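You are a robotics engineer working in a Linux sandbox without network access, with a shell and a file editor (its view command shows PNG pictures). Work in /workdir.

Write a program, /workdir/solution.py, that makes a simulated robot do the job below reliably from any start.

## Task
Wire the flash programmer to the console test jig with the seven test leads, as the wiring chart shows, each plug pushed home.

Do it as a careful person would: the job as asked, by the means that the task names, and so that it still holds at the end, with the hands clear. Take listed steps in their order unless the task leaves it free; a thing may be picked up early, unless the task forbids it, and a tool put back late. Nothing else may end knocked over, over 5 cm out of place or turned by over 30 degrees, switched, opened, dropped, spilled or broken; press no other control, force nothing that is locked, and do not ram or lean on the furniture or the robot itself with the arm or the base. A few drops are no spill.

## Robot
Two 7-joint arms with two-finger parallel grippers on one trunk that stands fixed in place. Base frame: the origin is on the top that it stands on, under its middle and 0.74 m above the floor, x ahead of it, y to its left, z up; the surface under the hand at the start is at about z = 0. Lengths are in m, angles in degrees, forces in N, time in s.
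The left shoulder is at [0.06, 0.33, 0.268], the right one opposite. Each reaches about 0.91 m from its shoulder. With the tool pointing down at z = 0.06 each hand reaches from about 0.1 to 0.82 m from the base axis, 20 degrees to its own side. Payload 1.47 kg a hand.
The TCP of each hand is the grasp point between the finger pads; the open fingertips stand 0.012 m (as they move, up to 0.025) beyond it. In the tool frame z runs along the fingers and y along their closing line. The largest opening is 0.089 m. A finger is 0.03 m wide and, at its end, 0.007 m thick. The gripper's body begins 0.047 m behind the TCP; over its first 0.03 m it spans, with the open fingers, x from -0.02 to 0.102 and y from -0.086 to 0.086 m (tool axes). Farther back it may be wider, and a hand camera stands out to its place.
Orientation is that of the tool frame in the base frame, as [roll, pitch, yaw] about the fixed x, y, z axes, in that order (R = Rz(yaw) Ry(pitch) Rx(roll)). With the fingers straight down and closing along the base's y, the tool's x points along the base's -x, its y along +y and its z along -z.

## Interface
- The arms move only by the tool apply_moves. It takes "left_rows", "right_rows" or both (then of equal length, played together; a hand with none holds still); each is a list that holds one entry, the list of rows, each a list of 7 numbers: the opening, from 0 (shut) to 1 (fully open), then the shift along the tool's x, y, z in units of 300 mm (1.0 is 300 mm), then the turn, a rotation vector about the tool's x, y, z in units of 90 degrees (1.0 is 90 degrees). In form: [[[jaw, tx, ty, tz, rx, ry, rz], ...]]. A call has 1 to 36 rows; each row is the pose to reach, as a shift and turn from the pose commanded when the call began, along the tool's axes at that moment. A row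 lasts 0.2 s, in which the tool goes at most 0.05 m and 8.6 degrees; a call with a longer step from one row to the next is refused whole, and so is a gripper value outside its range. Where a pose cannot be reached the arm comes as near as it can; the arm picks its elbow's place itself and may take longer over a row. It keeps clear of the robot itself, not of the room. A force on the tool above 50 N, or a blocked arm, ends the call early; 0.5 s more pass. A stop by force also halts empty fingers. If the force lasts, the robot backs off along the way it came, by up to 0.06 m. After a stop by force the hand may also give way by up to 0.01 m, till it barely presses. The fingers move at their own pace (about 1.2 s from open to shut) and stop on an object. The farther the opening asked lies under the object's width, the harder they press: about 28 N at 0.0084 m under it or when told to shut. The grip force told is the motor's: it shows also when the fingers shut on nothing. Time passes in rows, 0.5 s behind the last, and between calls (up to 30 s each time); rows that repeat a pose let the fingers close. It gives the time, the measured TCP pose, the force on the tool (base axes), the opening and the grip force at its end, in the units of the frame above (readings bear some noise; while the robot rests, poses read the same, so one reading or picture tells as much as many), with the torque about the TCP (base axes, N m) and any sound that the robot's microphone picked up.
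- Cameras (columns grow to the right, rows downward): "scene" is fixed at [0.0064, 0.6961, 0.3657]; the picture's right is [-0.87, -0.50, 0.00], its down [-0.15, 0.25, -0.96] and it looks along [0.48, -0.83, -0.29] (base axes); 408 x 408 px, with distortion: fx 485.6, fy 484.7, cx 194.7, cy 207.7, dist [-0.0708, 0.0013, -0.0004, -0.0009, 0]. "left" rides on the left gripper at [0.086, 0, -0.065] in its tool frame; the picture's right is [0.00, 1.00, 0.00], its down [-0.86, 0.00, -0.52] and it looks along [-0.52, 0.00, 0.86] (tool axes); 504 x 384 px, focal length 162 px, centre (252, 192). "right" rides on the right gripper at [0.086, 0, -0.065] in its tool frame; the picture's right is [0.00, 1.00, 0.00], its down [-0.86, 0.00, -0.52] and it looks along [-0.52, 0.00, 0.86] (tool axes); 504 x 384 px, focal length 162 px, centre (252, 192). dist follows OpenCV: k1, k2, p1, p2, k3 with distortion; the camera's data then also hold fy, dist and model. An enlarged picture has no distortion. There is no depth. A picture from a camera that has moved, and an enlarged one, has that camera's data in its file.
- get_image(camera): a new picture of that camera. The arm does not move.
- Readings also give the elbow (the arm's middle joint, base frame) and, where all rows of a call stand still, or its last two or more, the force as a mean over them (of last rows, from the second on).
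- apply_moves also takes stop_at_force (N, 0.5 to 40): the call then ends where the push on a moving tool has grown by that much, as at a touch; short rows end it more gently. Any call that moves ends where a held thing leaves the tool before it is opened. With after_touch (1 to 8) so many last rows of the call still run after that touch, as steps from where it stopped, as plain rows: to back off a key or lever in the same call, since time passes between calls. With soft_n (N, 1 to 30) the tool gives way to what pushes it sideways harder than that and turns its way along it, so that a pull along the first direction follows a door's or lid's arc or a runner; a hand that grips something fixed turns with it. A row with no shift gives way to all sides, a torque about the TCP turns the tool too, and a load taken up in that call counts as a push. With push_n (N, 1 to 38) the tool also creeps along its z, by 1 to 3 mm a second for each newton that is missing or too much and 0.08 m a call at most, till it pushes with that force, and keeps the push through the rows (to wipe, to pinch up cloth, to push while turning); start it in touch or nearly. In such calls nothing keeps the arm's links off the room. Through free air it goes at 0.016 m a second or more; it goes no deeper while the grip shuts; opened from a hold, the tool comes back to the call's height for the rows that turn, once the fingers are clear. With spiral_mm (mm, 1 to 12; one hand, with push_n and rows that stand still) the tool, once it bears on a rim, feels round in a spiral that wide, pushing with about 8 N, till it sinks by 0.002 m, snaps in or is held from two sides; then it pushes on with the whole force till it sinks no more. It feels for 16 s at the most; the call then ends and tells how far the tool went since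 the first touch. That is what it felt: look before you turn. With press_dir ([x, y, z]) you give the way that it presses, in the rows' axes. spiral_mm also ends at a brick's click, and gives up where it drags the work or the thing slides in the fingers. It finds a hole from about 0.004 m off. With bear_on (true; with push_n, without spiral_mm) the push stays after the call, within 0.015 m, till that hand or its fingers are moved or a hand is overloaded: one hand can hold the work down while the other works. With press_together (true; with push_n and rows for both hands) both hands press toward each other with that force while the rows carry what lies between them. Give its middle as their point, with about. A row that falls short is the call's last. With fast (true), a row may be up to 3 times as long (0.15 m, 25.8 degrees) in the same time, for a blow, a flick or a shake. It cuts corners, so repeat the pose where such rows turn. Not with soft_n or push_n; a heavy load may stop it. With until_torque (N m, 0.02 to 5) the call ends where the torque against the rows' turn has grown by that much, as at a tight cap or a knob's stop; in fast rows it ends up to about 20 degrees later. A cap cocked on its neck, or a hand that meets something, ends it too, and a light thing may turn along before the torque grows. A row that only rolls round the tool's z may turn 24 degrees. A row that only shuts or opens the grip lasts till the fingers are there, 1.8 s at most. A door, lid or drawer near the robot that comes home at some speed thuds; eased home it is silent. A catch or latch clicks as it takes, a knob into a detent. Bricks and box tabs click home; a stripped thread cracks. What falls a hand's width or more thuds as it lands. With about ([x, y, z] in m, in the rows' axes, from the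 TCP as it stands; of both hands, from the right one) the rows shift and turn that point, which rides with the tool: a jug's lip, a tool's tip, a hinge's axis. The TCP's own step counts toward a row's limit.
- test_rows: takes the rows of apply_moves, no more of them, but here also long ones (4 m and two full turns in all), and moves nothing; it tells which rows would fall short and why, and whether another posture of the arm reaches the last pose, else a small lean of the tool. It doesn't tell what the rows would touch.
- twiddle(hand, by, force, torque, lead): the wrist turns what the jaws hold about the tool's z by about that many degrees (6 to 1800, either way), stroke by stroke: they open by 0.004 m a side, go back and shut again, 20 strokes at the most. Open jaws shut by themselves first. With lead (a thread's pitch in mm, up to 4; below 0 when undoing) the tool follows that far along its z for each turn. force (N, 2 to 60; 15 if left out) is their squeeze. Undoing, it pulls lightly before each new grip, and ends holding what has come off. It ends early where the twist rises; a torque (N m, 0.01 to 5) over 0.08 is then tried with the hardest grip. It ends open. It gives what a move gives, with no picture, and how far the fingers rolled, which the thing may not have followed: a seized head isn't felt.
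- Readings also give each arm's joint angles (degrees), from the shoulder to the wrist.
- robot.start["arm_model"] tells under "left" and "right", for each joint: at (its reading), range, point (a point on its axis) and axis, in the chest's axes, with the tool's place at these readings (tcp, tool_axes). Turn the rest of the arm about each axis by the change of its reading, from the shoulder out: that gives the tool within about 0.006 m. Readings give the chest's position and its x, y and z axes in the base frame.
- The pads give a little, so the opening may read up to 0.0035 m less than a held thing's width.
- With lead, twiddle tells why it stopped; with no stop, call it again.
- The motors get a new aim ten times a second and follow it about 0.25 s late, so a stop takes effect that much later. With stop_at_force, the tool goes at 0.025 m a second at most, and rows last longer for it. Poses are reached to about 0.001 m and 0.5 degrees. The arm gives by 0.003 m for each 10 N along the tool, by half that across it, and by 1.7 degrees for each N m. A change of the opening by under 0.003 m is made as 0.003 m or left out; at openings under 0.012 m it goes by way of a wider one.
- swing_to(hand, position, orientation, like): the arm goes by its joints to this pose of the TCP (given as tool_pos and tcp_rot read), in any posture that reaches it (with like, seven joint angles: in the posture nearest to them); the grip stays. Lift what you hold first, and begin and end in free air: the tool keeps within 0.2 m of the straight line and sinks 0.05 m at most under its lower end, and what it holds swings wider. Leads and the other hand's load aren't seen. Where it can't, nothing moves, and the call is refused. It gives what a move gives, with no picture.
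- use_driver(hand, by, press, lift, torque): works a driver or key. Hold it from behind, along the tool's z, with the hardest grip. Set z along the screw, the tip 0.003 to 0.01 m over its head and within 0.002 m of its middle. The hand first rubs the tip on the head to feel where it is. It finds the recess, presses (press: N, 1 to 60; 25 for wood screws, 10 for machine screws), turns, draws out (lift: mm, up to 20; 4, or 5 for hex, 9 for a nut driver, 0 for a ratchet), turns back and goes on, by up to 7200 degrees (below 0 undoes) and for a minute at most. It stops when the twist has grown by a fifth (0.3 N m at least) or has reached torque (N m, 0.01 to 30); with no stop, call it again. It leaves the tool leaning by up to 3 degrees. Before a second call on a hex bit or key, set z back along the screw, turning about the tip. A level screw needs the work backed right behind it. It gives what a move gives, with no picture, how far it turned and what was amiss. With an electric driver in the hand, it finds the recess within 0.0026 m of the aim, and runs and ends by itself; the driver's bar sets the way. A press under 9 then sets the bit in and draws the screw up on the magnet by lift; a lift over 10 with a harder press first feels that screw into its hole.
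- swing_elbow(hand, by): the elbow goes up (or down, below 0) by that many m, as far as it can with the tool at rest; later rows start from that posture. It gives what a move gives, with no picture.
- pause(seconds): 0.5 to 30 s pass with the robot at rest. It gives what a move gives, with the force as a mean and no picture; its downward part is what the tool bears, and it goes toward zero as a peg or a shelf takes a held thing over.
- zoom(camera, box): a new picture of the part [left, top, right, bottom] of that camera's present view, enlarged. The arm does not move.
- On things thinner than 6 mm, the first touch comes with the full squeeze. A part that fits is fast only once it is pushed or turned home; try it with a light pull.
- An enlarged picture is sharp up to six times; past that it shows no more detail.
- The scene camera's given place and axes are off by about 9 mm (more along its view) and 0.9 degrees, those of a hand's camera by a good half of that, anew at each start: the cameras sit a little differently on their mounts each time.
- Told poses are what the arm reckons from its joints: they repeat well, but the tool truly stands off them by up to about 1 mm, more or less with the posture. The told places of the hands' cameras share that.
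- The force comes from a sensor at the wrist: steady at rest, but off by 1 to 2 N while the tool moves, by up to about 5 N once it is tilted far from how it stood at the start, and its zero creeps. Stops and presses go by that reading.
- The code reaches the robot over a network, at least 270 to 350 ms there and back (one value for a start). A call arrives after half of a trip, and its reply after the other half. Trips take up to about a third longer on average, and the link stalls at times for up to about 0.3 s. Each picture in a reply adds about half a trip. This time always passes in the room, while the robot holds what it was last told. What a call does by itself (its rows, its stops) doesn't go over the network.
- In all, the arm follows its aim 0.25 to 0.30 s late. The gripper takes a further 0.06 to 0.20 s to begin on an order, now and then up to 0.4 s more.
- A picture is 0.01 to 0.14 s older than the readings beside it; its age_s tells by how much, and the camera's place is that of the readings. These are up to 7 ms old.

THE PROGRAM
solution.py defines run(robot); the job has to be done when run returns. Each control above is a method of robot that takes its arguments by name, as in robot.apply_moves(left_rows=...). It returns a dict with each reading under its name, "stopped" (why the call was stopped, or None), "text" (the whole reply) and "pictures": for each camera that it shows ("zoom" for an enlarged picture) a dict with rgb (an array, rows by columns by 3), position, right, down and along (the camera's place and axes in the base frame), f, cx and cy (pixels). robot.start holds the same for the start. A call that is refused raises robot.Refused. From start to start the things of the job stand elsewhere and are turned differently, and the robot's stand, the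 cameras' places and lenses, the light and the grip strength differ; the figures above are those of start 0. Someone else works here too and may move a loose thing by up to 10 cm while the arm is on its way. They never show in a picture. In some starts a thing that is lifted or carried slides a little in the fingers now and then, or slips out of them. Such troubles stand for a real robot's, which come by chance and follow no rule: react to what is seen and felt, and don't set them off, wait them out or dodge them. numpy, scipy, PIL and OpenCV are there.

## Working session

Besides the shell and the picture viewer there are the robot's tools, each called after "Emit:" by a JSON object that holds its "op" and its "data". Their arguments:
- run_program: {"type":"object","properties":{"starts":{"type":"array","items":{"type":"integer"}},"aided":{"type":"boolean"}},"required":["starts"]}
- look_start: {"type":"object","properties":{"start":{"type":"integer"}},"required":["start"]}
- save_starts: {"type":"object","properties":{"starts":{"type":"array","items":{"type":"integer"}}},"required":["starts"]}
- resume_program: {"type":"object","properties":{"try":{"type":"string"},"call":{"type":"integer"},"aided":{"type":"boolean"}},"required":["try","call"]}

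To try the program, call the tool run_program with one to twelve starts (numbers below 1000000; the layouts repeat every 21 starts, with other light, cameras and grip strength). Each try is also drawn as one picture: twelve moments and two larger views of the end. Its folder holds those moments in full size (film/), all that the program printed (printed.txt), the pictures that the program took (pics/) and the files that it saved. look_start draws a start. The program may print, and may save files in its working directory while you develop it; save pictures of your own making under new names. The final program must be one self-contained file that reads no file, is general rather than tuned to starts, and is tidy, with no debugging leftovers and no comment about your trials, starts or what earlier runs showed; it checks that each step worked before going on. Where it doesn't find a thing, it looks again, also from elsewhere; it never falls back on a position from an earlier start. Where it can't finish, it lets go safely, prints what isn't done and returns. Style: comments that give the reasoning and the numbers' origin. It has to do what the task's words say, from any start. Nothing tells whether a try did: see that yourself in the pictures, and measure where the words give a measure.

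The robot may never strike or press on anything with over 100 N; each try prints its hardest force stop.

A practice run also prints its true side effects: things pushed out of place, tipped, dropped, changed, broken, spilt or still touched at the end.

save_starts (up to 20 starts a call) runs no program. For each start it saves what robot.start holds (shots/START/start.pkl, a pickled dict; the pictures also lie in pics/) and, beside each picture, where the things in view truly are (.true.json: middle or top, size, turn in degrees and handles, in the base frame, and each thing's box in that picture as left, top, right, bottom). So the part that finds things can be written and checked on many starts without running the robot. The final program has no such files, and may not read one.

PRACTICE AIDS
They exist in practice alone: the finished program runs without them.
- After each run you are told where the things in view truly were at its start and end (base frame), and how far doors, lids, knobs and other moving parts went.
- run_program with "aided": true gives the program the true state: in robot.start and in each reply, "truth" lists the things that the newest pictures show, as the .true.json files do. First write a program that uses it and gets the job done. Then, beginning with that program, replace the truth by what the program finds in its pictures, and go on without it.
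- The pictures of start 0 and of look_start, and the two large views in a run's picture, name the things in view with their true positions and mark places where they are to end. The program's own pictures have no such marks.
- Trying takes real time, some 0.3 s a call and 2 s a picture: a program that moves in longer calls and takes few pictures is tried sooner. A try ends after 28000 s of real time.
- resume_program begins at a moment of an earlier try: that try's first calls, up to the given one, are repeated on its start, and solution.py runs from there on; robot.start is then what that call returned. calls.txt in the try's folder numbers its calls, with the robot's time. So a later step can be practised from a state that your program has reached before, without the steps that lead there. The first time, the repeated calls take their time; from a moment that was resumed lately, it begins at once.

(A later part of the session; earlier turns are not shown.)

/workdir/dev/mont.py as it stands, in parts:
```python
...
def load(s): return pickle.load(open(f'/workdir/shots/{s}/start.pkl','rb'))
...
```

View /workdir/view/scene0.png

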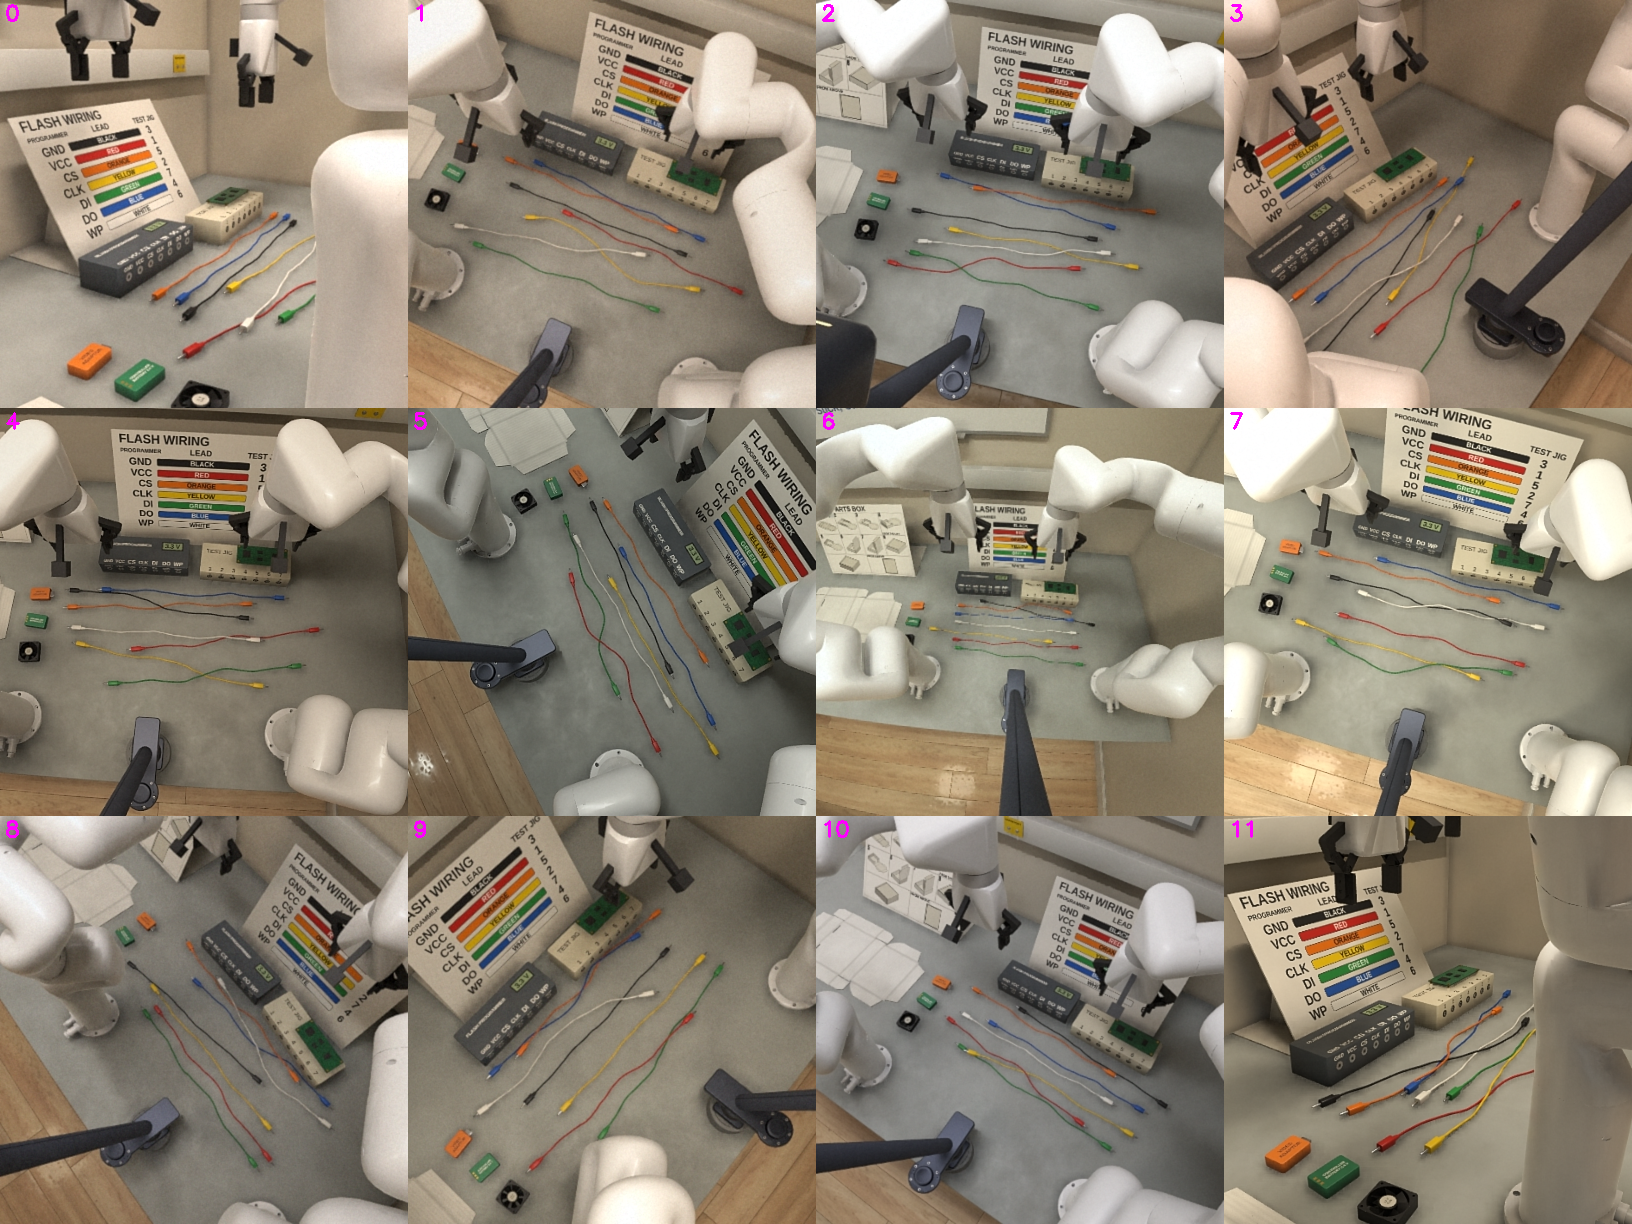

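View /workdir/view/scene12.png

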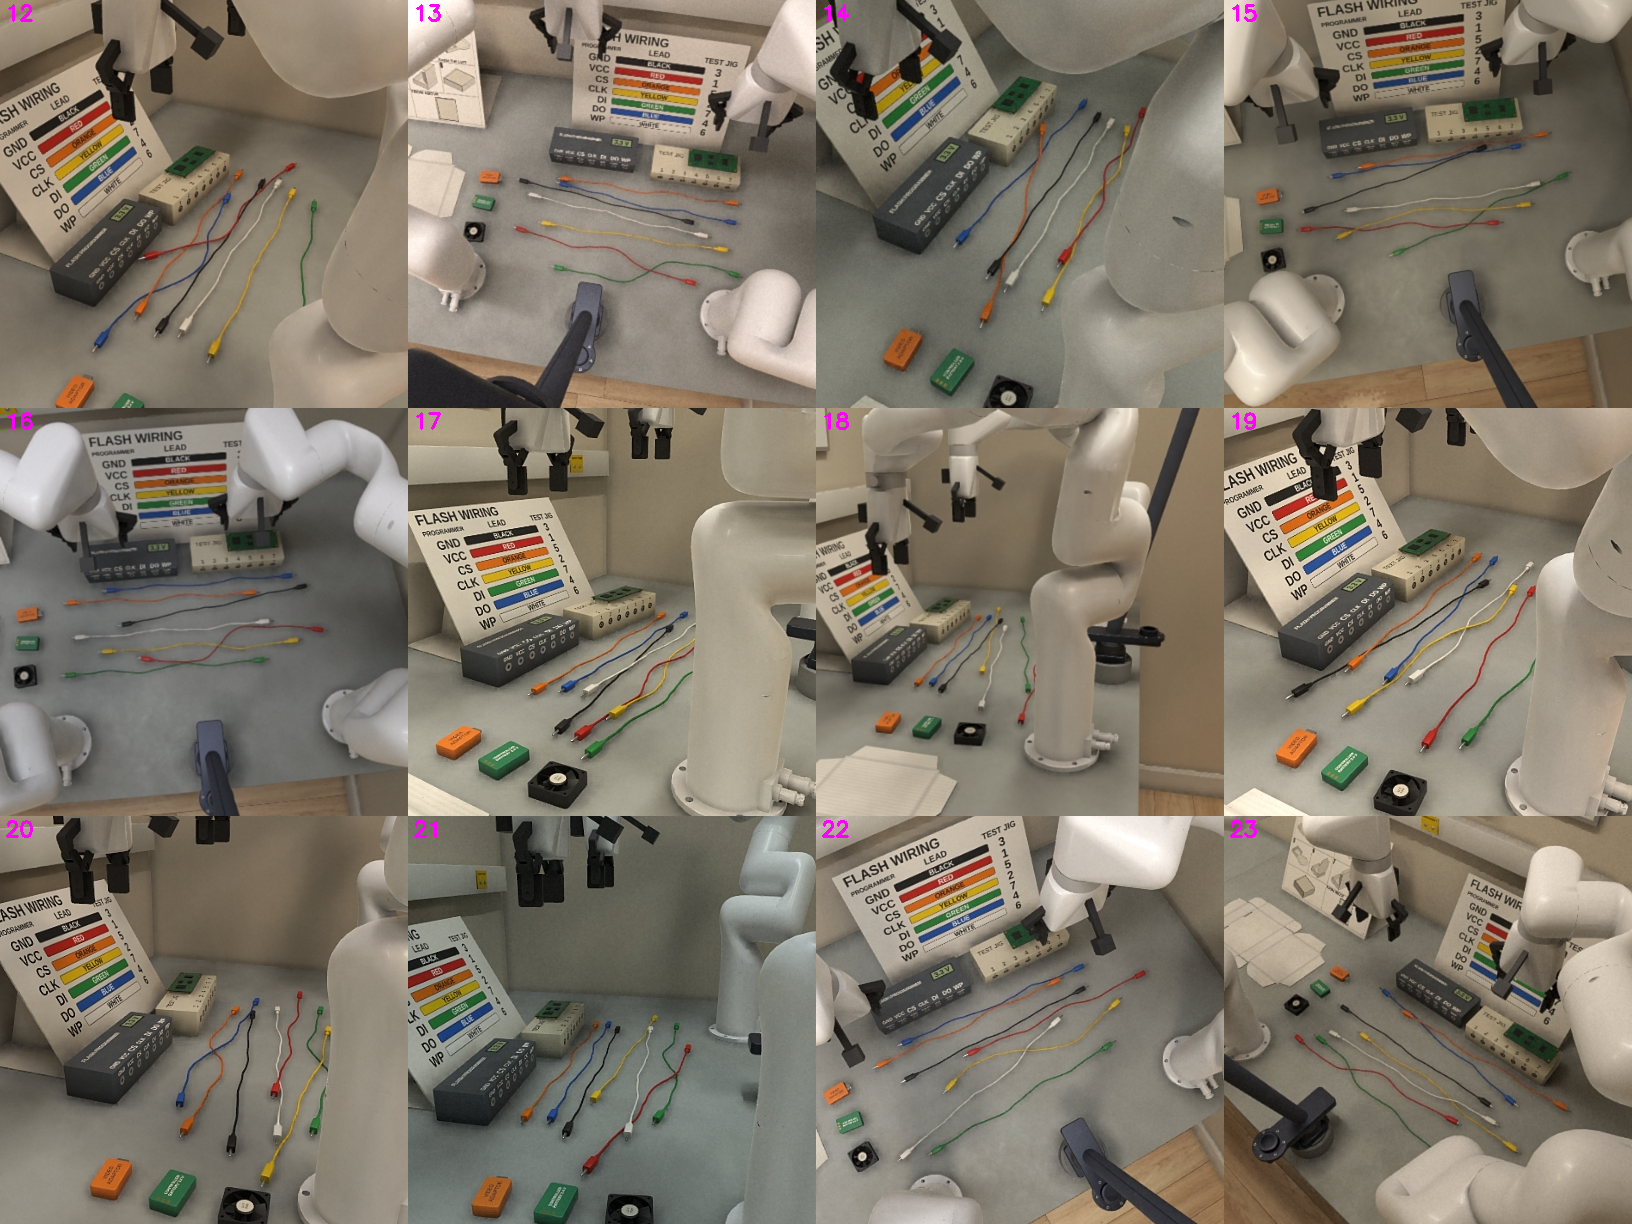

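View /workdir/view/left0.png

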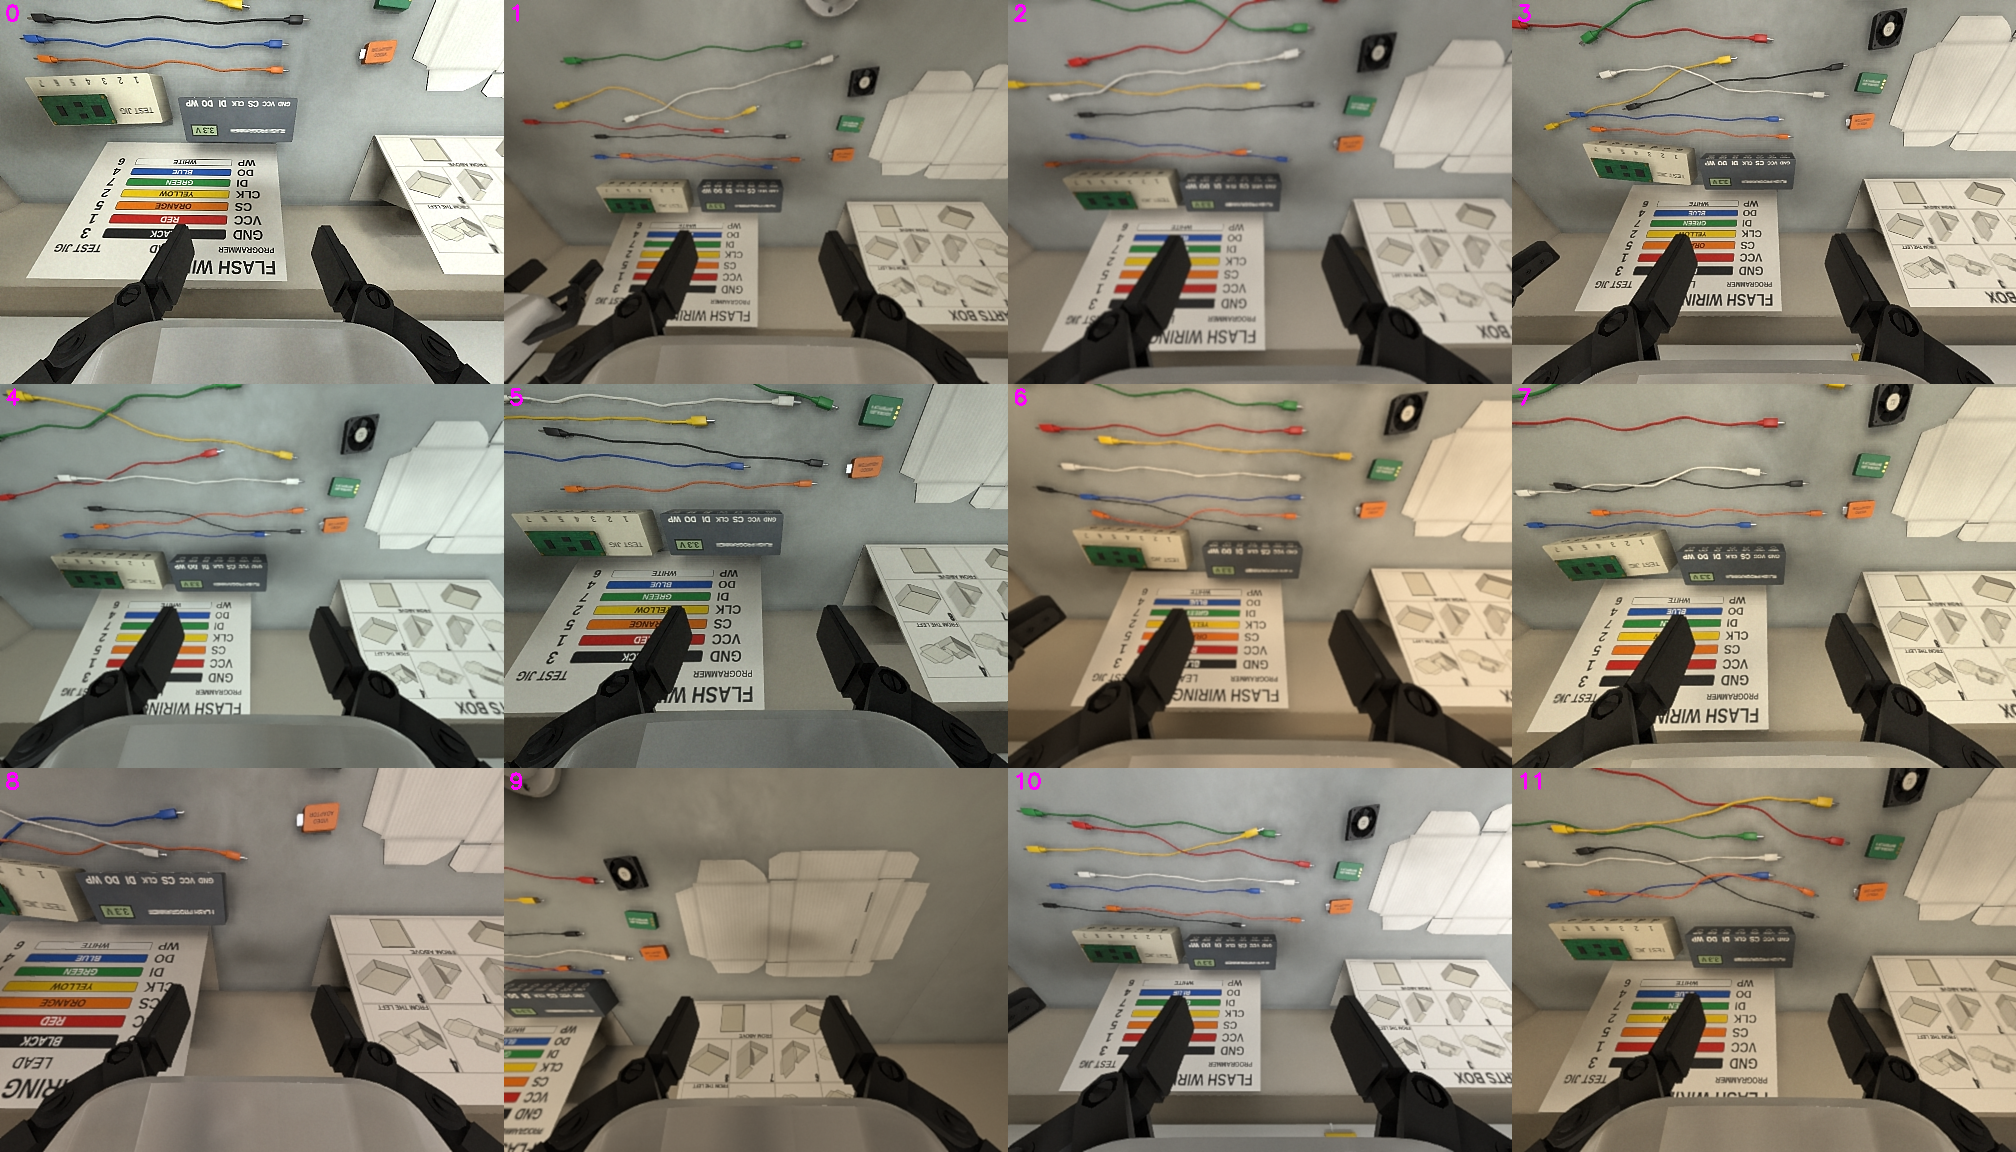

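View /workdir/view/left12.png

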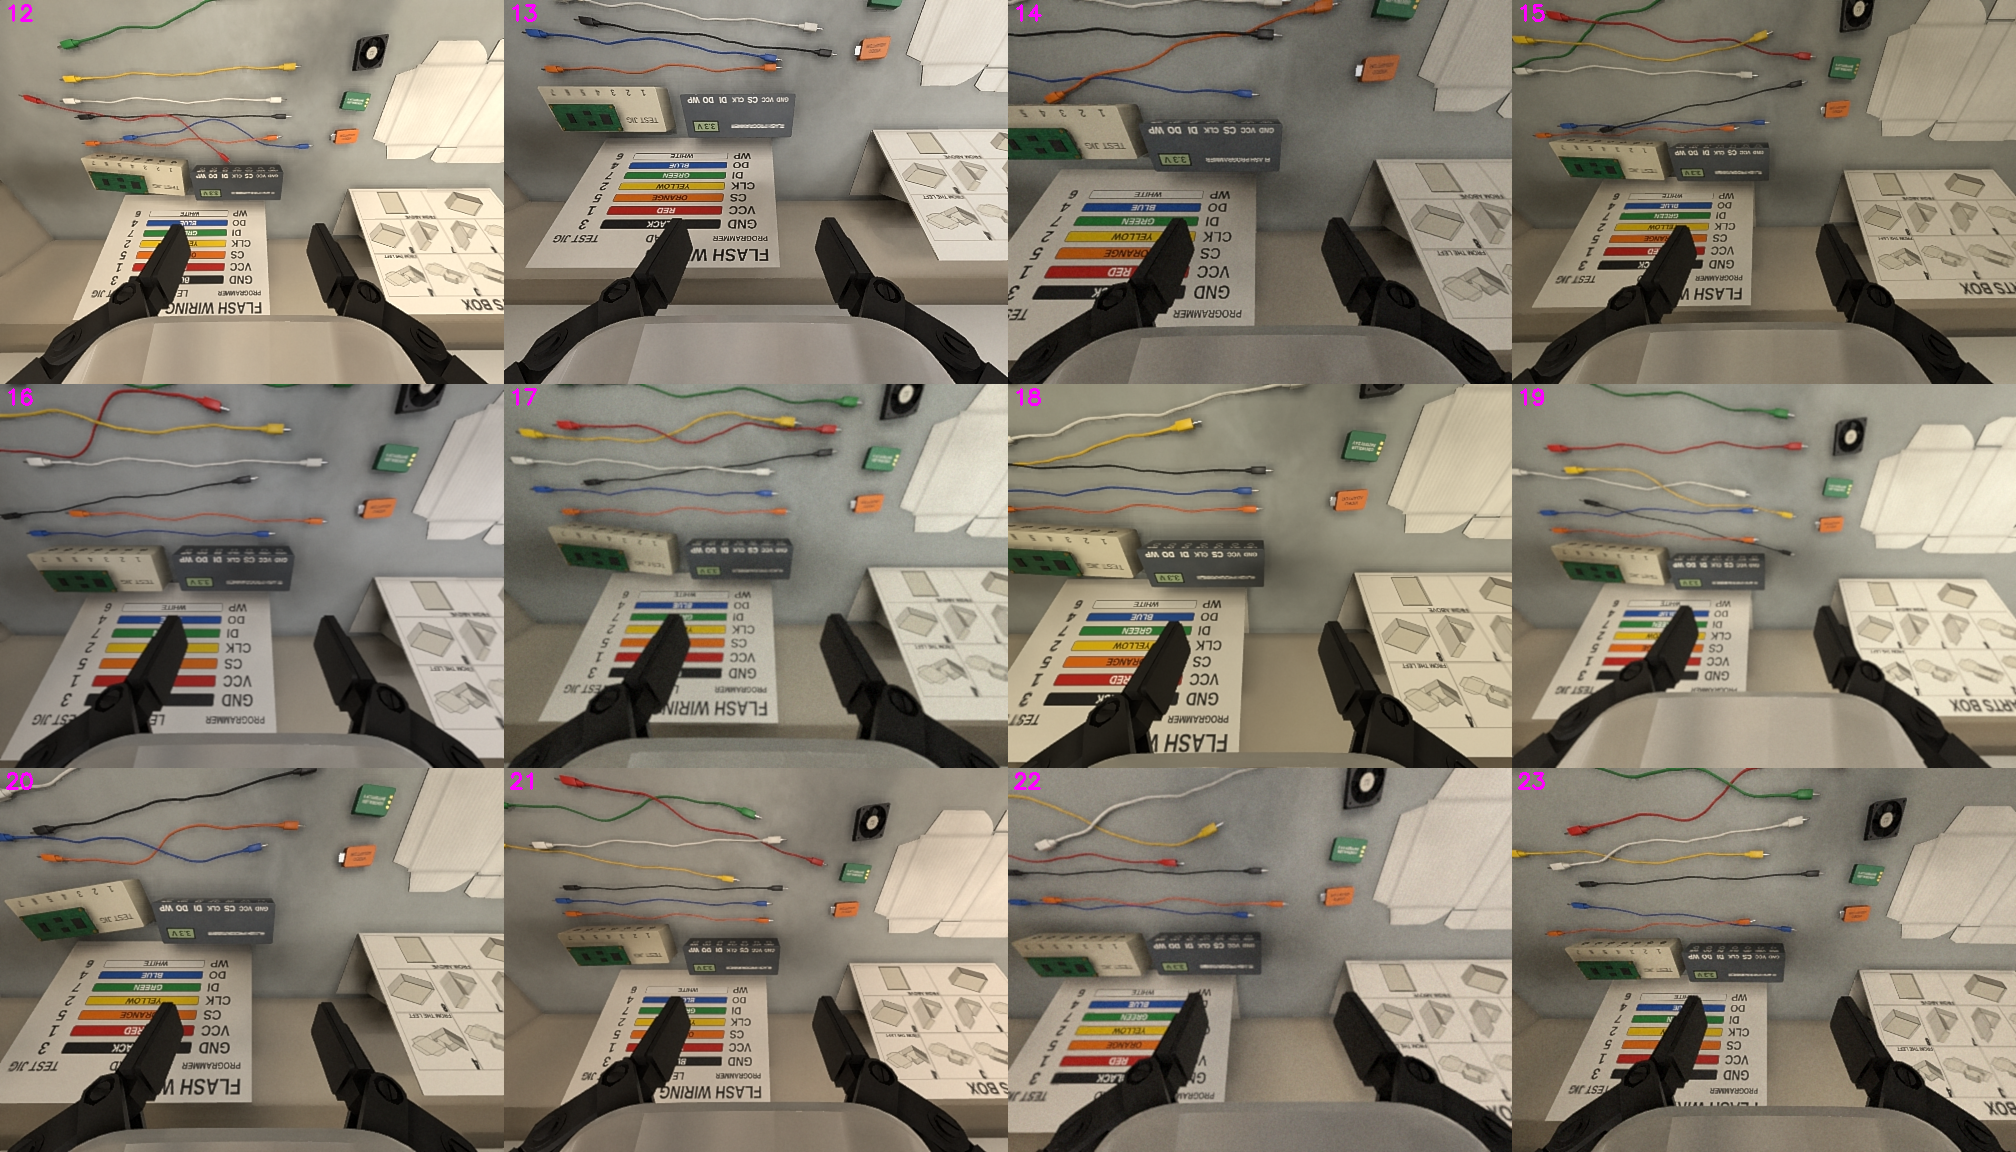

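```bash
cd /workdir; cat > dev/tr.py <<'E'
import json,pickle,numpy as np
names=set()
for s in list(range(24))+[42,43,63]:
    T={}
    for c in ['scene','left','right']:
        for t in json.load(open(f'shots/{s}/pics/000_{c}.true.json'))['things']:
            T[(t['name'],tuple(t.get('centre',t.get('top',[]))))]=t
            names.add(t['name'])
    d=pickle.load(open(f'shots/{s}/start.pkl','rb'))
    print(s,d['chest position'],d['left_tool_pos'],d['right_tool_pos'],d['left_tcp_rot'],d['pictures']['left']['f'],d['pictures']['right']['f'],d['pictures']['left'].get('dist'),d['arm_model']['left']['point'][0])
    print('   ',' '.join(f"{k[0][:3]}({k[1][0]:.2f},{k[1][1]:.2f},{k[1][2]*1000:.0f},{t['yaw']:.0f},{t.get('tilt')})" for k,t in sorted(T.items()) if 'plug' in k[0]))
print(names)
E
python3 dev/tr.py
```

```text
0 [-0.0001, -0.0001, 0.268] [0.5387, 0.0855, 0.3426] [0.4041, -0.2265, 0.2813] [-180.0, 0.0, -180.0] 162.0 162.0 None [0.06, 0.33, 0.0]
    bla(0.34,-0.30,6,73,90) bla(0.34,0.16,6,96,90) blu(0.36,-0.33,6,83,90) blu(0.37,0.13,6,102,90) gre(0.21,0.10,6,106,90) ora(0.39,-0.33,6,99,90) ora(0.41,0.13,6,85,90) red(0.28,0.24,6,34,90) yel(0.26,-0.40,6,83,90) yel(0.32,0.06,6,61,90)
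1 [0.0002, 0.0, 0.268] [0.3358, 0.2024, 0.3594] [0.4871, -0.1121, 0.2714] [-179.9, 0.0, -179.9] 162.0 162.0 None [0.06, 0.33, 0.0]
    bla(0.34,-0.20,6,73,90) bla(0.34,0.26,6,96,90) gre(0.16,0.28,6,111,90) gre(0.18,-0.18,6,97,90) ora(0.38,-0.15,6,98,90) ora(0.40,0.30,6,89,90) red(0.30,-0.35,6,95,90) red(0.32,0.11,6,81,90) yel(0.27,-0.25,6,90,90) yel(0.27,0.19,6,67,90)
2 [0.0001, -0.0001, 0.268] [0.374, 0.1164, 0.3177] [0.3509, -0.1737, 0.3502] [180.0, 0.0, -180.0] 162.0 162.0 None [0.06, 0.33, 0.0]
    bla(0.30,0.22,6,97,90) bla(0.32,-0.24,6,76,90) gre(0.15,-0.27,6,85,90) gre(0.19,0.19,6,82,90) ora(0.40,0.08,6,94,90) ora(0.43,-0.38,6,117,90) red(0.15,0.23,6,109,90) red(0.24,-0.21,6,99,90) yel(0.27,-0.35,6,83,90) yel(0.27,0.11,6,80,90)
3 [0.0001, 0.0001, 0.268] [0.3641, 0.1437, 0.3614] [0.4344, -0.1608, 0.3032] [180.0, 0.0, -180.0] 162.0 162.0 None [0.06, 0.33, 0.0]
    bla(0.23,0.30,6,123,90) bla(0.30,-0.16,6,46,90) blu(0.32,0.17,6,-155,90) gre(0.18,-0.19,6,111,90) ora(0.34,-0.26,6,98,90) ora(0.36,0.20,6,84,90) red(0.16,-0.32,6,70,90) red(0.18,0.14,6,80,90) yel(0.21,0.07,6,99,90) yel(0.34,-0.37,6,-81,90)
4 [-0.0, -0.0, 0.2681] [0.3692, 0.1307, 0.3224] [0.4032, -0.2268, 0.309] [180.0, 0.0, -180.0] 162.0 162.0 None [0.06, 0.33, 0.0]
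    bla(0.35,-0.21,6,83,90) bla(0.40,0.24,6,54,90) gre(0.16,0.11,6,137,90) gre(0.23,-0.35,6,121,90) ora(0.35,0.24,6,97,90) ora(0.39,-0.22,6,106,90) red(0.25,0.06,6,94,90) red(0.32,-0.39,6,104,90) yel(0.17,-0.25,6,73,90) yel(0.25,0.20,6,68,90)
5 [0.0, -0.0001, 0.2678] [0.4325, 0.1647, 0.3047] [0.4145, -0.2051, 0.29] [180.0, 0.1, -180.0] 162.0 162.0 None [0.06, 0.33, 0.0]
    bla(0.28,-0.18,6,64,90) bla(0.32,0.28,6,90,90) gre(0.15,-0.16,6,64,90) gre(0.24,0.28,6,98,90) ora(0.36,0.27,6,88,90) ora(0.37,-0.19,6,102,90) red(0.17,-0.31,6,115,90) red(0.19,0.14,6,67,90) yel(0.27,0.08,6,-80,90) yel(0.28,-0.38,6,-52,90)
6 [-0.0003, -0.0001, 0.268] [0.3512, 0.1745, 0.3417] [0.383, -0.0814, 0.29] [180.0, 0.1, 180.0] 162.0 162.0 None [0.06, 0.33, 0.0]
    bla(0.29,-0.30,6,-40,90) bla(0.37,0.16,6,83,90) blu(0.31,0.25,6,175,90) gre(0.16,0.22,6,104,90) ora(0.34,-0.20,6,115,90) ora(0.34,0.24,6,112,90) red(0.20,-0.22,6,96,90) red(0.20,0.24,6,86,90) yel(0.21,-0.12,6,89,90) yel(0.23,0.34,6,66,90)
7 [-0.0, 0.0001, 0.2681] [0.4074, 0.2197, 0.308] [0.4366, -0.1532, 0.2664] [180.0, 0.1, 180.0] 162.0 162.0 None [0.06, 0.33, 0.0]
    bla(0.33,0.29,6,92,90) bla(0.34,-0.17,6,88,90) gre(0.17,0.25,6,135,90) gre(0.22,-0.20,6,-10,90) ora(0.39,-0.12,6,100,90) ora(0.39,0.34,6,86,90) red(0.24,-0.22,6,96,90) red(0.24,0.24,6,86,90) yel(0.18,-0.12,6,96,90) yel(0.20,0.34,6,69,90)
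8 [0.0, -0.0, 0.268] [0.4727, 0.3688, 0.269] [0.461, -0.0432, 0.3607] [180.0, 0.0, -180.0] 162.0 162.0 None [0.06, 0.33, 0.0]
    bla(0.22,0.39,6,-92,90) bla(0.28,-0.07,6,-55,90) gre(0.14,-0.21,6,91,90) gre(0.17,0.25,6,105,90) ora(0.36,-0.12,6,85,89) ora(0.38,0.34,6,83,90) red(0.18,-0.22,6,94,90) red(0.20,0.24,6,83,90) yel(0.23,-0.16,6,92,90) yel(0.23,0.29,6,71,90)
9 [0.0001, -0.0, 0.2681] [0.2976, 0.6523, 0.2616] [0.3783, -0.102, 0.3638] [180.0, 0.0, 180.0] 162.0 162.0 None [0.06, 0.33, 0.0]
    bla(0.34,-0.20,6,72,90) bla(0.34,0.26,6,98,90) gre(0.17,0.21,6,124,90) gre(0.21,-0.24,6,176,90) ora(0.41,-0.26,6,118,90) ora(0.42,0.19,6,94,89) red(0.19,-0.11,6,85,89) red(0.23,0.35,6,93,90) yel(0.26,-0.24,6,91,90) yel(0.27,0.22,6,68,90)
10 [-0.0, -0.0001, 0.2682] [0.3696, 0.1286, 0.3583] [0.4253, -0.1823, 0.2866] [180.0, 0.1, 179.9] 162.0 162.0 None [0.06, 0.33, 0.0]
    bla(0.38,-0.39,6,68,90) bla(0.43,0.07,6,89,90) gre(0.21,-0.31,6,-40,90) gre(0.24,0.15,6,-94,92) ora(0.39,-0.24,6,97,90) ora(0.41,0.22,6,83,90) red(0.23,-0.23,6,22,90) red(0.29,0.23,6,110,90) yel(0.24,0.11,12,-28,96) yel(0.27,-0.34,6,152,90)
11 [0.0, 0.0001, 0.2679] [0.413, 0.2089, 0.2987] [0.4896, -0.0827, 0.3552] [179.9, 0.0, -179.9] 162.0 162.0 None [0.06, 0.33, 0.0]
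    bla(0.31,-0.13,6,-31,90) bla(0.43,0.31,6,35,90) blu(0.35,0.20,6,-115,90) gre(0.27,-0.28,6,87,90) gre(0.29,0.18,6,99,90) ora(0.38,-0.15,6,88,89) ora(0.38,0.30,6,4,90) red(0.30,0.34,6,66,90) yel(0.24,0.30,6,49,90) yel(0.28,-0.15,6,153,90)
12 [-0.0, -0.0, 0.268] [0.3811, 0.0897, 0.348] [0.3757, -0.2704, 0.3589] [180.0, 0.0, 180.0] 162.0 162.0 None [0.06, 0.33, 0.0]
    bla(0.34,-0.30,6,92,90) bla(0.34,0.16,6,-91,90) blu(0.41,0.23,6,72,90) gre(0.21,-0.26,6,105,90) ora(0.38,0.14,6,97,90) ora(0.40,-0.31,6,103,90) red(0.30,-0.40,6,113,90) red(0.44,0.02,6,49,90) yel(0.24,0.17,6,71,90) yel(0.26,-0.29,6,94,90)
13 [-0.0001, 0.0001, 0.268] [0.49, 0.0906, 0.3601] [0.3859, -0.2556, 0.3196] [-180.0, 0.1, -179.9] 162.0 162.0 None [0.06, 0.33, 0.0]
    bla(0.29,-0.23,6,-3,90) bla(0.34,0.23,6,-148,90) gre(0.12,0.09,6,110,90) gre(0.17,-0.35,6,107,90) ora(0.36,-0.34,6,99,90) ora(0.36,0.12,6,87,90) red(0.13,-0.24,6,101,90) red(0.20,0.21,6,75,90) yel(0.23,-0.31,6,91,90) yel(0.23,0.15,6,70,90)
14 [-0.0, 0.0, 0.268] [0.4433, 0.132, 0.2659] [0.4575, -0.3494, 0.292] [179.9, -0.1, 180.0] 162.0 162.0 None [0.06, 0.33, 0.0]
    bla(0.29,-0.32,6,72,90) bla(0.29,0.14,6,103,90) blu(0.33,-0.35,6,53,90) blu(0.36,0.11,6,98,90) ora(0.26,0.22,6,-36,90) ora(0.37,-0.22,6,111,90) red(0.20,0.08,7,-4,90) red(0.21,-0.38,6,151,90) yel(0.19,0.16,6,-55,90) yel(0.22,-0.30,6,101,89)
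15 [0.0002, 0.0001, 0.2683] [0.3892, 0.2502, 0.3506] [0.4342, -0.1615, 0.2909] [180.0, 0.0, -180.0] 162.0 162.0 None [0.06, 0.33, 0.0]
    bla(0.28,0.33,6,23,90) bla(0.37,-0.12,7,-169,89) gre(0.14,0.13,6,128,90) gre(0.27,-0.31,6,129,90) ora(0.37,0.18,6,91,90) ora(0.39,-0.28,6,99,90) red(0.18,-0.12,6,83,89) red(0.23,0.34,6,104,90) yel(0.21,0.26,6,62,90) yel(0.21,-0.20,6,85,90)
16 [0.0, 0.0002, 0.2682] [0.4222, 0.1896, 0.2694] [0.4487, -0.1148, 0.2619] [180.0, 0.0, -180.0] 162.0 162.0 None [0.06, 0.33, 0.0]
    bla(0.33,0.18,6,102,90) bla(0.40,-0.28,6,82,90) gre(0.21,-0.14,6,92,90) gre(0.22,0.32,6,112,90) ora(0.39,-0.14,6,99,90) ora(0.40,0.32,6,85,90) red(0.24,0.14,6,102,90) red(0.28,-0.30,6,98,90) yel(0.26,-0.23,6,69,90) yel(0.27,0.23,6,69,90)
17 [0.0003, 0.0, 0.2679] [0.4211, 0.1921, 0.3155] [0.3784, -0.1009, 0.3668] [-180.0, 0.0, 180.0] 162.0 162.0 None [0.06, 0.33, 0.0]
    bla(0.29,0.32,6,134,90) bla(0.34,-0.14,6,80,90) gre(0.20,-0.11,6,91,90) gre(0.23,0.34,6,105,90) ora(0.40,-0.21,6,100,90) ora(0.40,0.25,6,88,90) red(0.26,-0.14,6,42,90) red(0.26,0.32,6,56,90) yel(0.25,0.25,6,90,90) yel(0.27,-0.21,6,89,90)
18 [-0.0, -0.0001, 0.268] [0.4349, 0.158, 0.2673] [0.4039, -0.2256, 0.3165] [-180.0, 0.0, -180.0] 162.0 162.0 None [0.06, 0.33, 0.0]
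    bla(0.33,-0.30,6,88,90) bla(0.34,0.16,6,121,90) blu(0.36,0.14,6,102,90) gre(0.16,0.12,6,122,90) gre(0.27,-0.33,6,108,90) ora(0.40,-0.31,6,100,90) ora(0.40,0.15,6,88,90) red(0.15,0.25,6,89,90) yel(0.28,0.05,6,82,90) yel(0.36,-0.40,6,102,90)
19 [-0.0001, 0.0001, 0.2681] [0.3816, 0.2618, 0.3222] [0.3784, -0.099, 0.3061] [180.0, 0.0, -179.9] 162.0 162.0 None [0.06, 0.33, 0.0]
    bla(0.34,-0.12,6,76,89) bla(0.45,0.33,6,78,90) blu(0.35,0.23,6,86,90) gre(0.19,0.30,6,102,90) ora(0.40,-0.23,6,106,90) ora(0.42,0.23,6,87,89) red(0.24,0.33,6,86,90) red(0.24,-0.13,6,97,90) yel(0.28,-0.12,6,49,90) yel(0.36,0.32,6,60,90)
20 [0.0001, 0.0001, 0.2681] [0.4292, 0.1732, 0.3046] [0.3674, -0.1332, 0.3621] [179.9, 0.0, 179.7] 162.0 162.0 None [0.06, 0.33, 0.0]
    bla(0.22,0.26,6,107,90) bla(0.29,-0.19,6,81,90) gre(0.12,0.19,6,111,90) gre(0.16,-0.26,6,99,90) ora(0.28,0.25,6,100,90) ora(0.34,-0.20,6,104,90) red(0.19,0.11,6,76,90) red(0.22,-0.35,6,87,90) yel(0.14,-0.15,6,133,90) yel(0.16,0.31,6,52,90)
21 [-0.0, 0.0, 0.2679] [0.3765, 0.1078, 0.3296] [0.3501, -0.1745, 0.344] [-180.0, 0.0, 180.0] 162.0 162.0 None [0.06, 0.33, 0.0]
    bla(0.34,-0.30,6,72,90) bla(0.34,0.16,6,96,90) gre(0.20,-0.35,6,89,90) gre(0.21,0.10,6,106,90) ora(0.39,-0.33,6,99,90) ora(0.41,0.13,6,85,90) red(0.17,-0.20,6,130,90) red(0.28,0.24,6,34,90) yel(0.26,-0.40,6,83,90) yel(0.32,0.06,6,61,90)
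22 [0.0001, 0.0002, 0.2681] [0.4062, 0.2759, 0.2836] [0.3708, -0.1267, 0.332] [-180.0, 0.0, 179.9] 162.0 162.0 None [0.06, 0.33, 0.0]
    bla(0.34,-0.20,6,73,90) bla(0.34,0.26,6,96,90) gre(0.16,0.28,6,111,90) gre(0.18,-0.18,6,97,90) ora(0.38,-0.15,6,98,90) ora(0.40,0.30,6,89,90) red(0.30,-0.35,6,95,90) red(0.32,0.11,6,81,90) yel(0.27,-0.25,6,90,90) yel(0.27,0.19,6,67,90)
23 [0.0, 0.0001, 0.268] [0.3704, 0.1271, 0.3009] [0.4044, -0.2248, 0.3102] [179.9, -0.1, -179.9] 162.0 162.0 None [0.06, 0.33, 0.0]
    bla(0.30,0.22,6,97,90) bla(0.32,-0.24,6,77,90) blu(0.42,0.18,6,108,90) gre(0.19,0.19,6,82,90) ora(0.40,0.08,6,94,90) ora(0.43,-0.38,6,117,90) red(0.15,0.23,6,109,90) red(0.24,-0.21,6,100,90) yel(0.27,-0.35,6,83,90) yel(0.27,0.11,6,80,90)
42 [-0.0, 0.0, 0.268] [0.4362, 0.1551, 0.2593] [0.3814, -0.2625, 0.3155] [-180.0, 0.0, -179.9] 162.0 162.0 None [0.06, 0.33, 0.0]
    bla(0.34,-0.30,6,73,90) bla(0.34,0.16,6,96,90) gre(0.20,-0.35,6,89,90) gre(0.21,0.10,6,106,90) ora(0.39,-0.33,6,99,90) ora(0.41,0.13,6,85,90) red(0.17,-0.20,6,130,90) red(0.28,0.24,6,34,90) yel(0.26,-0.40,6,83,90) yel(0.32,0.06,6,61,90)
43 [0.0, -0.0001, 0.268] [0.3869, 0.2537, 0.2897] [0.3819, -0.0879, 0.2892] [180.0, 0.1, -179.9] 162.0 162.0 None [0.06, 0.33, 0.0]
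    bla(0.34,-0.20,6,72,90) bla(0.34,0.26,6,96,90) gre(0.16,0.28,6,111,90) gre(0.18,-0.18,6,97,90) ora(0.38,-0.15,6,98,90) ora(0.40,0.30,6,89,90) red(0.30,-0.35,6,95,90) red(0.32,0.11,6,81,90) yel(0.27,-0.25,6,90,90) yel(0.27,0.19,6,67,90)
63 [0.0001, -0.0001, 0.2681] [0.436, 0.1555, 0.2749] [0.3782, -0.2665, 0.3174] [-180.0, 0.0, -179.9] 162.0 162.0 None [0.06, 0.33, 0.0]
    bla(0.34,-0.30,6,73,90) bla(0.34,0.16,6,96,90) gre(0.20,-0.35,6,89,90) gre(0.21,0.10,6,106,90) ora(0.39,-0.33,6,99,90) ora(0.41,0.13,6,85,90) red(0.17,-0.20,6,130,90) red(0.28,0.24,6,34,90) yel(0.26,-0.40,6,83,90) yel(0.32,0.06,6,61,90)
{'white test lead', 'orange test lead', 'blue test lead', 'orange test plug', 'yellow test plug', 'red test plug', 'black test lead', 'red test lead', 'green test lead', 'blue test plug', 'yellow test lead', 'green test plug', 'black test plug'}
```

```bash
cd /workdir; cat > dev/base.py <<'E'
import numpy as np, cv2, pickle, time
from scipy.spatial.transform import Rotation as Rot
def rpy(a): return Rot.from_euler('xyz',a,degrees=True).as_matrix()
def down(yaw=0,pitch=0):
    # pitch>0: fingers lean ahead
    return Rot.from_euler('z',yaw,degrees=True).as_matrix()@Rot.from_euler('y',-pitch,degrees=True).as_matrix()@np.diag([-1.,1,-1])
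class Bot:
    def __init__(s,robot):
        s.r=robot; s.last=robot.start; s.n=0
        s.cmd={h:s.pose(h) for h in('left','right')}
        s.jaw={h:min(1,s.last[h+'_grip_width']/0.0889) for h in('left','right')}
    def pose(s,h): return np.array(s.last[h+'_tool_pos']),rpy(s.last[h+'_tcp_rot'])
    def move(s,h,p=None,R=None,jaw=None,step=0.04,ang=8,hold=0,quiet=False,**kw):
        p0,R0=s.cmd[h]
        p=p0 if p is None else np.array(p,float); R=R0 if R is None else R
        if jaw is not None: s.jaw[h]=jaw
        d=R0.T@(p-p0); w=Rot.from_matrix(R0.T@R).as_rotvec(degrees=True)
        n=max(1,int(np.ceil(max(np.linalg.norm(d)/step,np.linalg.norm(w)/ang))))
        rows=[[s.jaw[h],*(d*k/n/0.3),*(w*k/n/90)] for k in list(range(1,n+1))+[n]*hold]
        t=time.time()
        s.last=s.r.apply_moves(**{h+'_rows':[[[float(v) for v in r] for r in rows]]},**kw)
        s.cmd[h]=(p,R) if not s.last['stopped'] else s.pose(h)
        if not quiet: print(h,'to',p.round(4),'->',s.last[h+'_tool_pos'],s.last[h+'_tcp_rot'],'F',s.last[h+'_wrist_force'],'w',s.last[h+'_grip_width'],s.last['stopped'],'t',s.last['time'],'real %.1f'%(time.time()-t),list(s.last['pictures']))
        return s.last
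    def snap(s,name,cam,box=None):
        t=time.time()
        r=s.r.get_image(camera=cam) if box is None else s.r.zoom(camera=cam,box=box)
        pic=dict(r['pictures'][cam if box is None else 'zoom'])
        pic['read']={k:v for k,v in r.items() if k!='pictures'}
        pic['last']={k:v for k,v in s.last.items() if k!='pictures'}
        pickle.dump(pic,open(name+'.pkl','wb'))
        print('snap',name,pic['rgb'].shape,pic['f'],pic['cx'],pic['cy'],'real %.1f'%(time.time()-t))
        return pic
E
cat dev/base.py > solution.py; cat >> solution.py <<'E'
def run(robot):
    b=Bot(robot)
    r=b.move('right',[0.3,-0.35,0.25],down())
    print(r['text']); print(r.keys())
    b.move('left',[0.42,0.05,0.06],down(0,0))
    p=b.snap('a','left'); print(p['read'])
    b.snap('az','left',[126,96,378,288])
    b.snap('azz','left',[210,160,294,224])
    b.move('left',[0.42,-0.2,0.10],down(0,25),jaw=0.15)
    b.snap('b','left')
    b.snap('bz','left',[126,96,378,288])
    b.move('left',[0.335,0.162,0.05],down(90,0),jaw=0.3)
    b.snap('c','left')
    b.snap('cz','left',[189,130,315,226])
    b.snap('cfull','left',[0,0,504,384])
    b.move('left',[0.335,0.0,0.15],down(0,0),jaw=0.12,hold=4)
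    b.move('right',[0.335,-0.14,0.15],down(90,50),jaw=1)
    b.snap('d','right')
    b.snap('dz','right',[168,130,336,258])
    b.move('left',[0.335,0.0,0.15],down(-90,0),jaw=0.12,hold=4)
    b.snap('e','right')
    b.snap('ez','right',[168,130,336,258])
    b.snap('s','scene')
    b.snap('sz','scene',[70,200,200,330])
E
```

```text
(no output)
```

Emit:
{"op": "run_program", "data": {"starts": [0], "aided": true}}

```text
start 0: the program ran to its end; ended at 28 s after 21 calls; force stops 0; side effects: pressed on wallx- with the arm or base; picture: runs/003_start0/film.png
truly, at the start (base frame, m): black test lead middle [0.336, -0.068, 0.002]; black test plug middle [0.335, 0.162, 0.006], turned 96.0 degrees; black test plug middle [0.335, -0.298, 0.006], turned 73.0 degrees; red test lead middle [0.223, 0.019, 0.003]; red test plug middle [0.285, 0.241, 0.006], turned 34.0 degrees; orange test lead middle [0.4, -0.096, 0.002]; orange test plug middle [0.407, 0.134, 0.006], turned 85.0 degrees; orange test plug middle [0.392, -0.326, 0.006], turned 99.0 degrees; yellow test lead middle [0.286, -0.173, 0.002]; yellow test plug middle [0.317, 0.055, 0.006], turned 61.0 degrees; yellow test plug middle [0.256, -0.401, 0.006], turned 83.0 degrees; green test lead middle [0.201, -0.125, 0.002]; green test plug middle [0.21, 0.101, 0.006], turned 106.0 degrees; blue test lead middle [0.366, -0.102, 0.002]; blue test plug middle [0.368, 0.128, 0.006], turned 102.0 degrees; blue test plug middle [0.363, -0.332, 0.006], turned 83.0 degrees
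truly, at the end (base frame, m): black test lead middle [0.336, -0.068, 0.002]; black test plug middle [0.335, 0.162, 0.006], turned 96.0 degrees; black test plug middle [0.335, -0.298, 0.006], turned 73.0 degrees; red test lead middle [0.223, 0.019, 0.003]; red test plug middle [0.285, 0.241, 0.006], turned 34.0 degrees; red test plug middle [0.17, -0.203, 0.006], turned 130.0 degrees; orange test lead middle [0.4, -0.096, 0.002]; orange test plug middle [0.407, 0.134, 0.006], turned 85.0 degrees; orange test plug middle [0.392, -0.326, 0.006], turned 99.0 degrees; yellow test lead middle [0.286, -0.173, 0.002]; yellow test plug middle [0.317, 0.055, 0.006], turned 61.0 degrees; yellow test plug middle [0.256, -0.401, 0.006], turned 83.0 degrees; green test lead middle [0.201, -0.125, 0.002]; green test plug middle [0.21, 0.101, 0.006], turned 106.0 degrees; green test plug middle [0.199, -0.352, 0.006], turned 89.0 degrees; blue test lead middle [0.366, -0.102, 0.002]
ame': 'yellow test plug', 'centre': [0.317, 0.055, 0.006], 'size': [0.011, 0.011, 0.048], 'yaw': 61.0, 'tilt': 90, 'foot_top_z': [0.0, 0.011]}, {'name': 'yellow test plug', 'centre': [0.256, -0.401, 0.006], 'size': [0.011, 0.011, 0.048], 'yaw': 83.0, 'tilt': 90, 'foot_top_z': [0.0, 0.011]}, {'name': 'green test lead', 'centre': [0.201, -0.125, 0.002], 'corners': [[0.204, 0.08, 0.006], [0.2, -0.33, 0.006], [0.2, -0.33, 0.006], [0.204, 0.08, 0.006]], 'top_z': 0.006}, {'name': 'green test plug', 'centre': [0.21, 0.101, 0.006], 'size': [0.011, 0.011, 0.048], 'yaw': 106.0, 'tilt': 90, 'foot_top_z': [0.0, 0.011]}, {'name': 'blue test lead', 'centre': [0.366, -0.102, 0.002], 'corners': [[0.368, 0.106, 0.006], [0.363, -0.31, 0.006], [0.363, -0.31, 0.006], [0.368, 0.106, 0.006]], 'top_z': 0.006}, {'name': 'blue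 test plug', 'centre': [0.368, 0.128, 0.006], 'size': [0.011, 0.011, 0.048], 'yaw': 102.0, 'tilt': 90, 'foot_top_z': [0.0, 0.011]}, {'name': 'blue test plug', 'centre': [0.363, -0.332, 0.006], 'size': [0.011, 0.011, 0.048], 'yaw': 83.0, 'tilt': 90, 'foot_top_z': [0.0, 0.011]}]}
snap az (384, 504, 3) 324.1 252.0 192.0 real 2.2
snap azz (384, 504, 3) 972.2 252.0 192.0 real 1.0
left to [ 0.42 -0.2   0.1 ] -> [0.4202, -0.1978, 0.0992] [180.0, 24.7, -180.0] F [0.7, -1.1, 0.4] w 0.0133 None t 8.9 real 2.7 []
snap b (384, 504, 3) 162.0 252.0 192.0 real 1.3
snap bz (384, 504, 3) 324.1 252.0 192.0 real 1.5
left to [0.335 0.162 0.05 ] -> [0.334, 0.1643, 0.0494] [179.7, -0.3, -90.0] F [0.2, 0.1, -0.3] w 0.0262 None t 13.2 real 3.6 []
snap c (384, 504, 3) 162.0 252.0 192.0 real 2.2
snap cz (384, 504, 3) 648.2 252.0 248.0 real 1.1
snap cfull (384, 504, 3) 162.0 252.0 192.0 real 1.6
left to [0.335 0.    0.15 ] -> [0.3347, 0.002, 0.1501] [180.0, -0.2, -179.8] F [0.1, -0.1, -0.2] w 0.0103 None t 18.8 real 3.9 []
right to [ 0.335 -0.14   0.15 ] -> [0.3228, -0.3186, 0.2569] [179.2, 1.6, -177.9] F [-0.8, -0.1, 0.0] w 0.0889 stopped in row 2 (right hand): the arm was blocked (forearm on something outside); the commanded pose is now the measured one t 20.8 real 3.1 []
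snap d (384, 504, 3) 162.0 252.0 192.0 real 1.3
snap dz (384, 504, 3) 486.1 252.0 186.0 real 1.3
left to [0.335 0.    0.15 ] -> [0.3348, 0.0018, 0.1501] [179.9, 0.0, 90.1] F [0.0, -0.1, -0.1] w 0.0103 None t 25.9 real 4.1 []
snap e (384, 504, 3) 162.0 252.0 192.0 real 1.7
snap ez (384, 504, 3) 486.1 252.0 186.0 real 1.0
snap s (408, 408, 3) 485.6 194.7 207.7 real 1.1
snap sz (408, 408, 3) 1508.3 390.8 23.8 real 1.2
```

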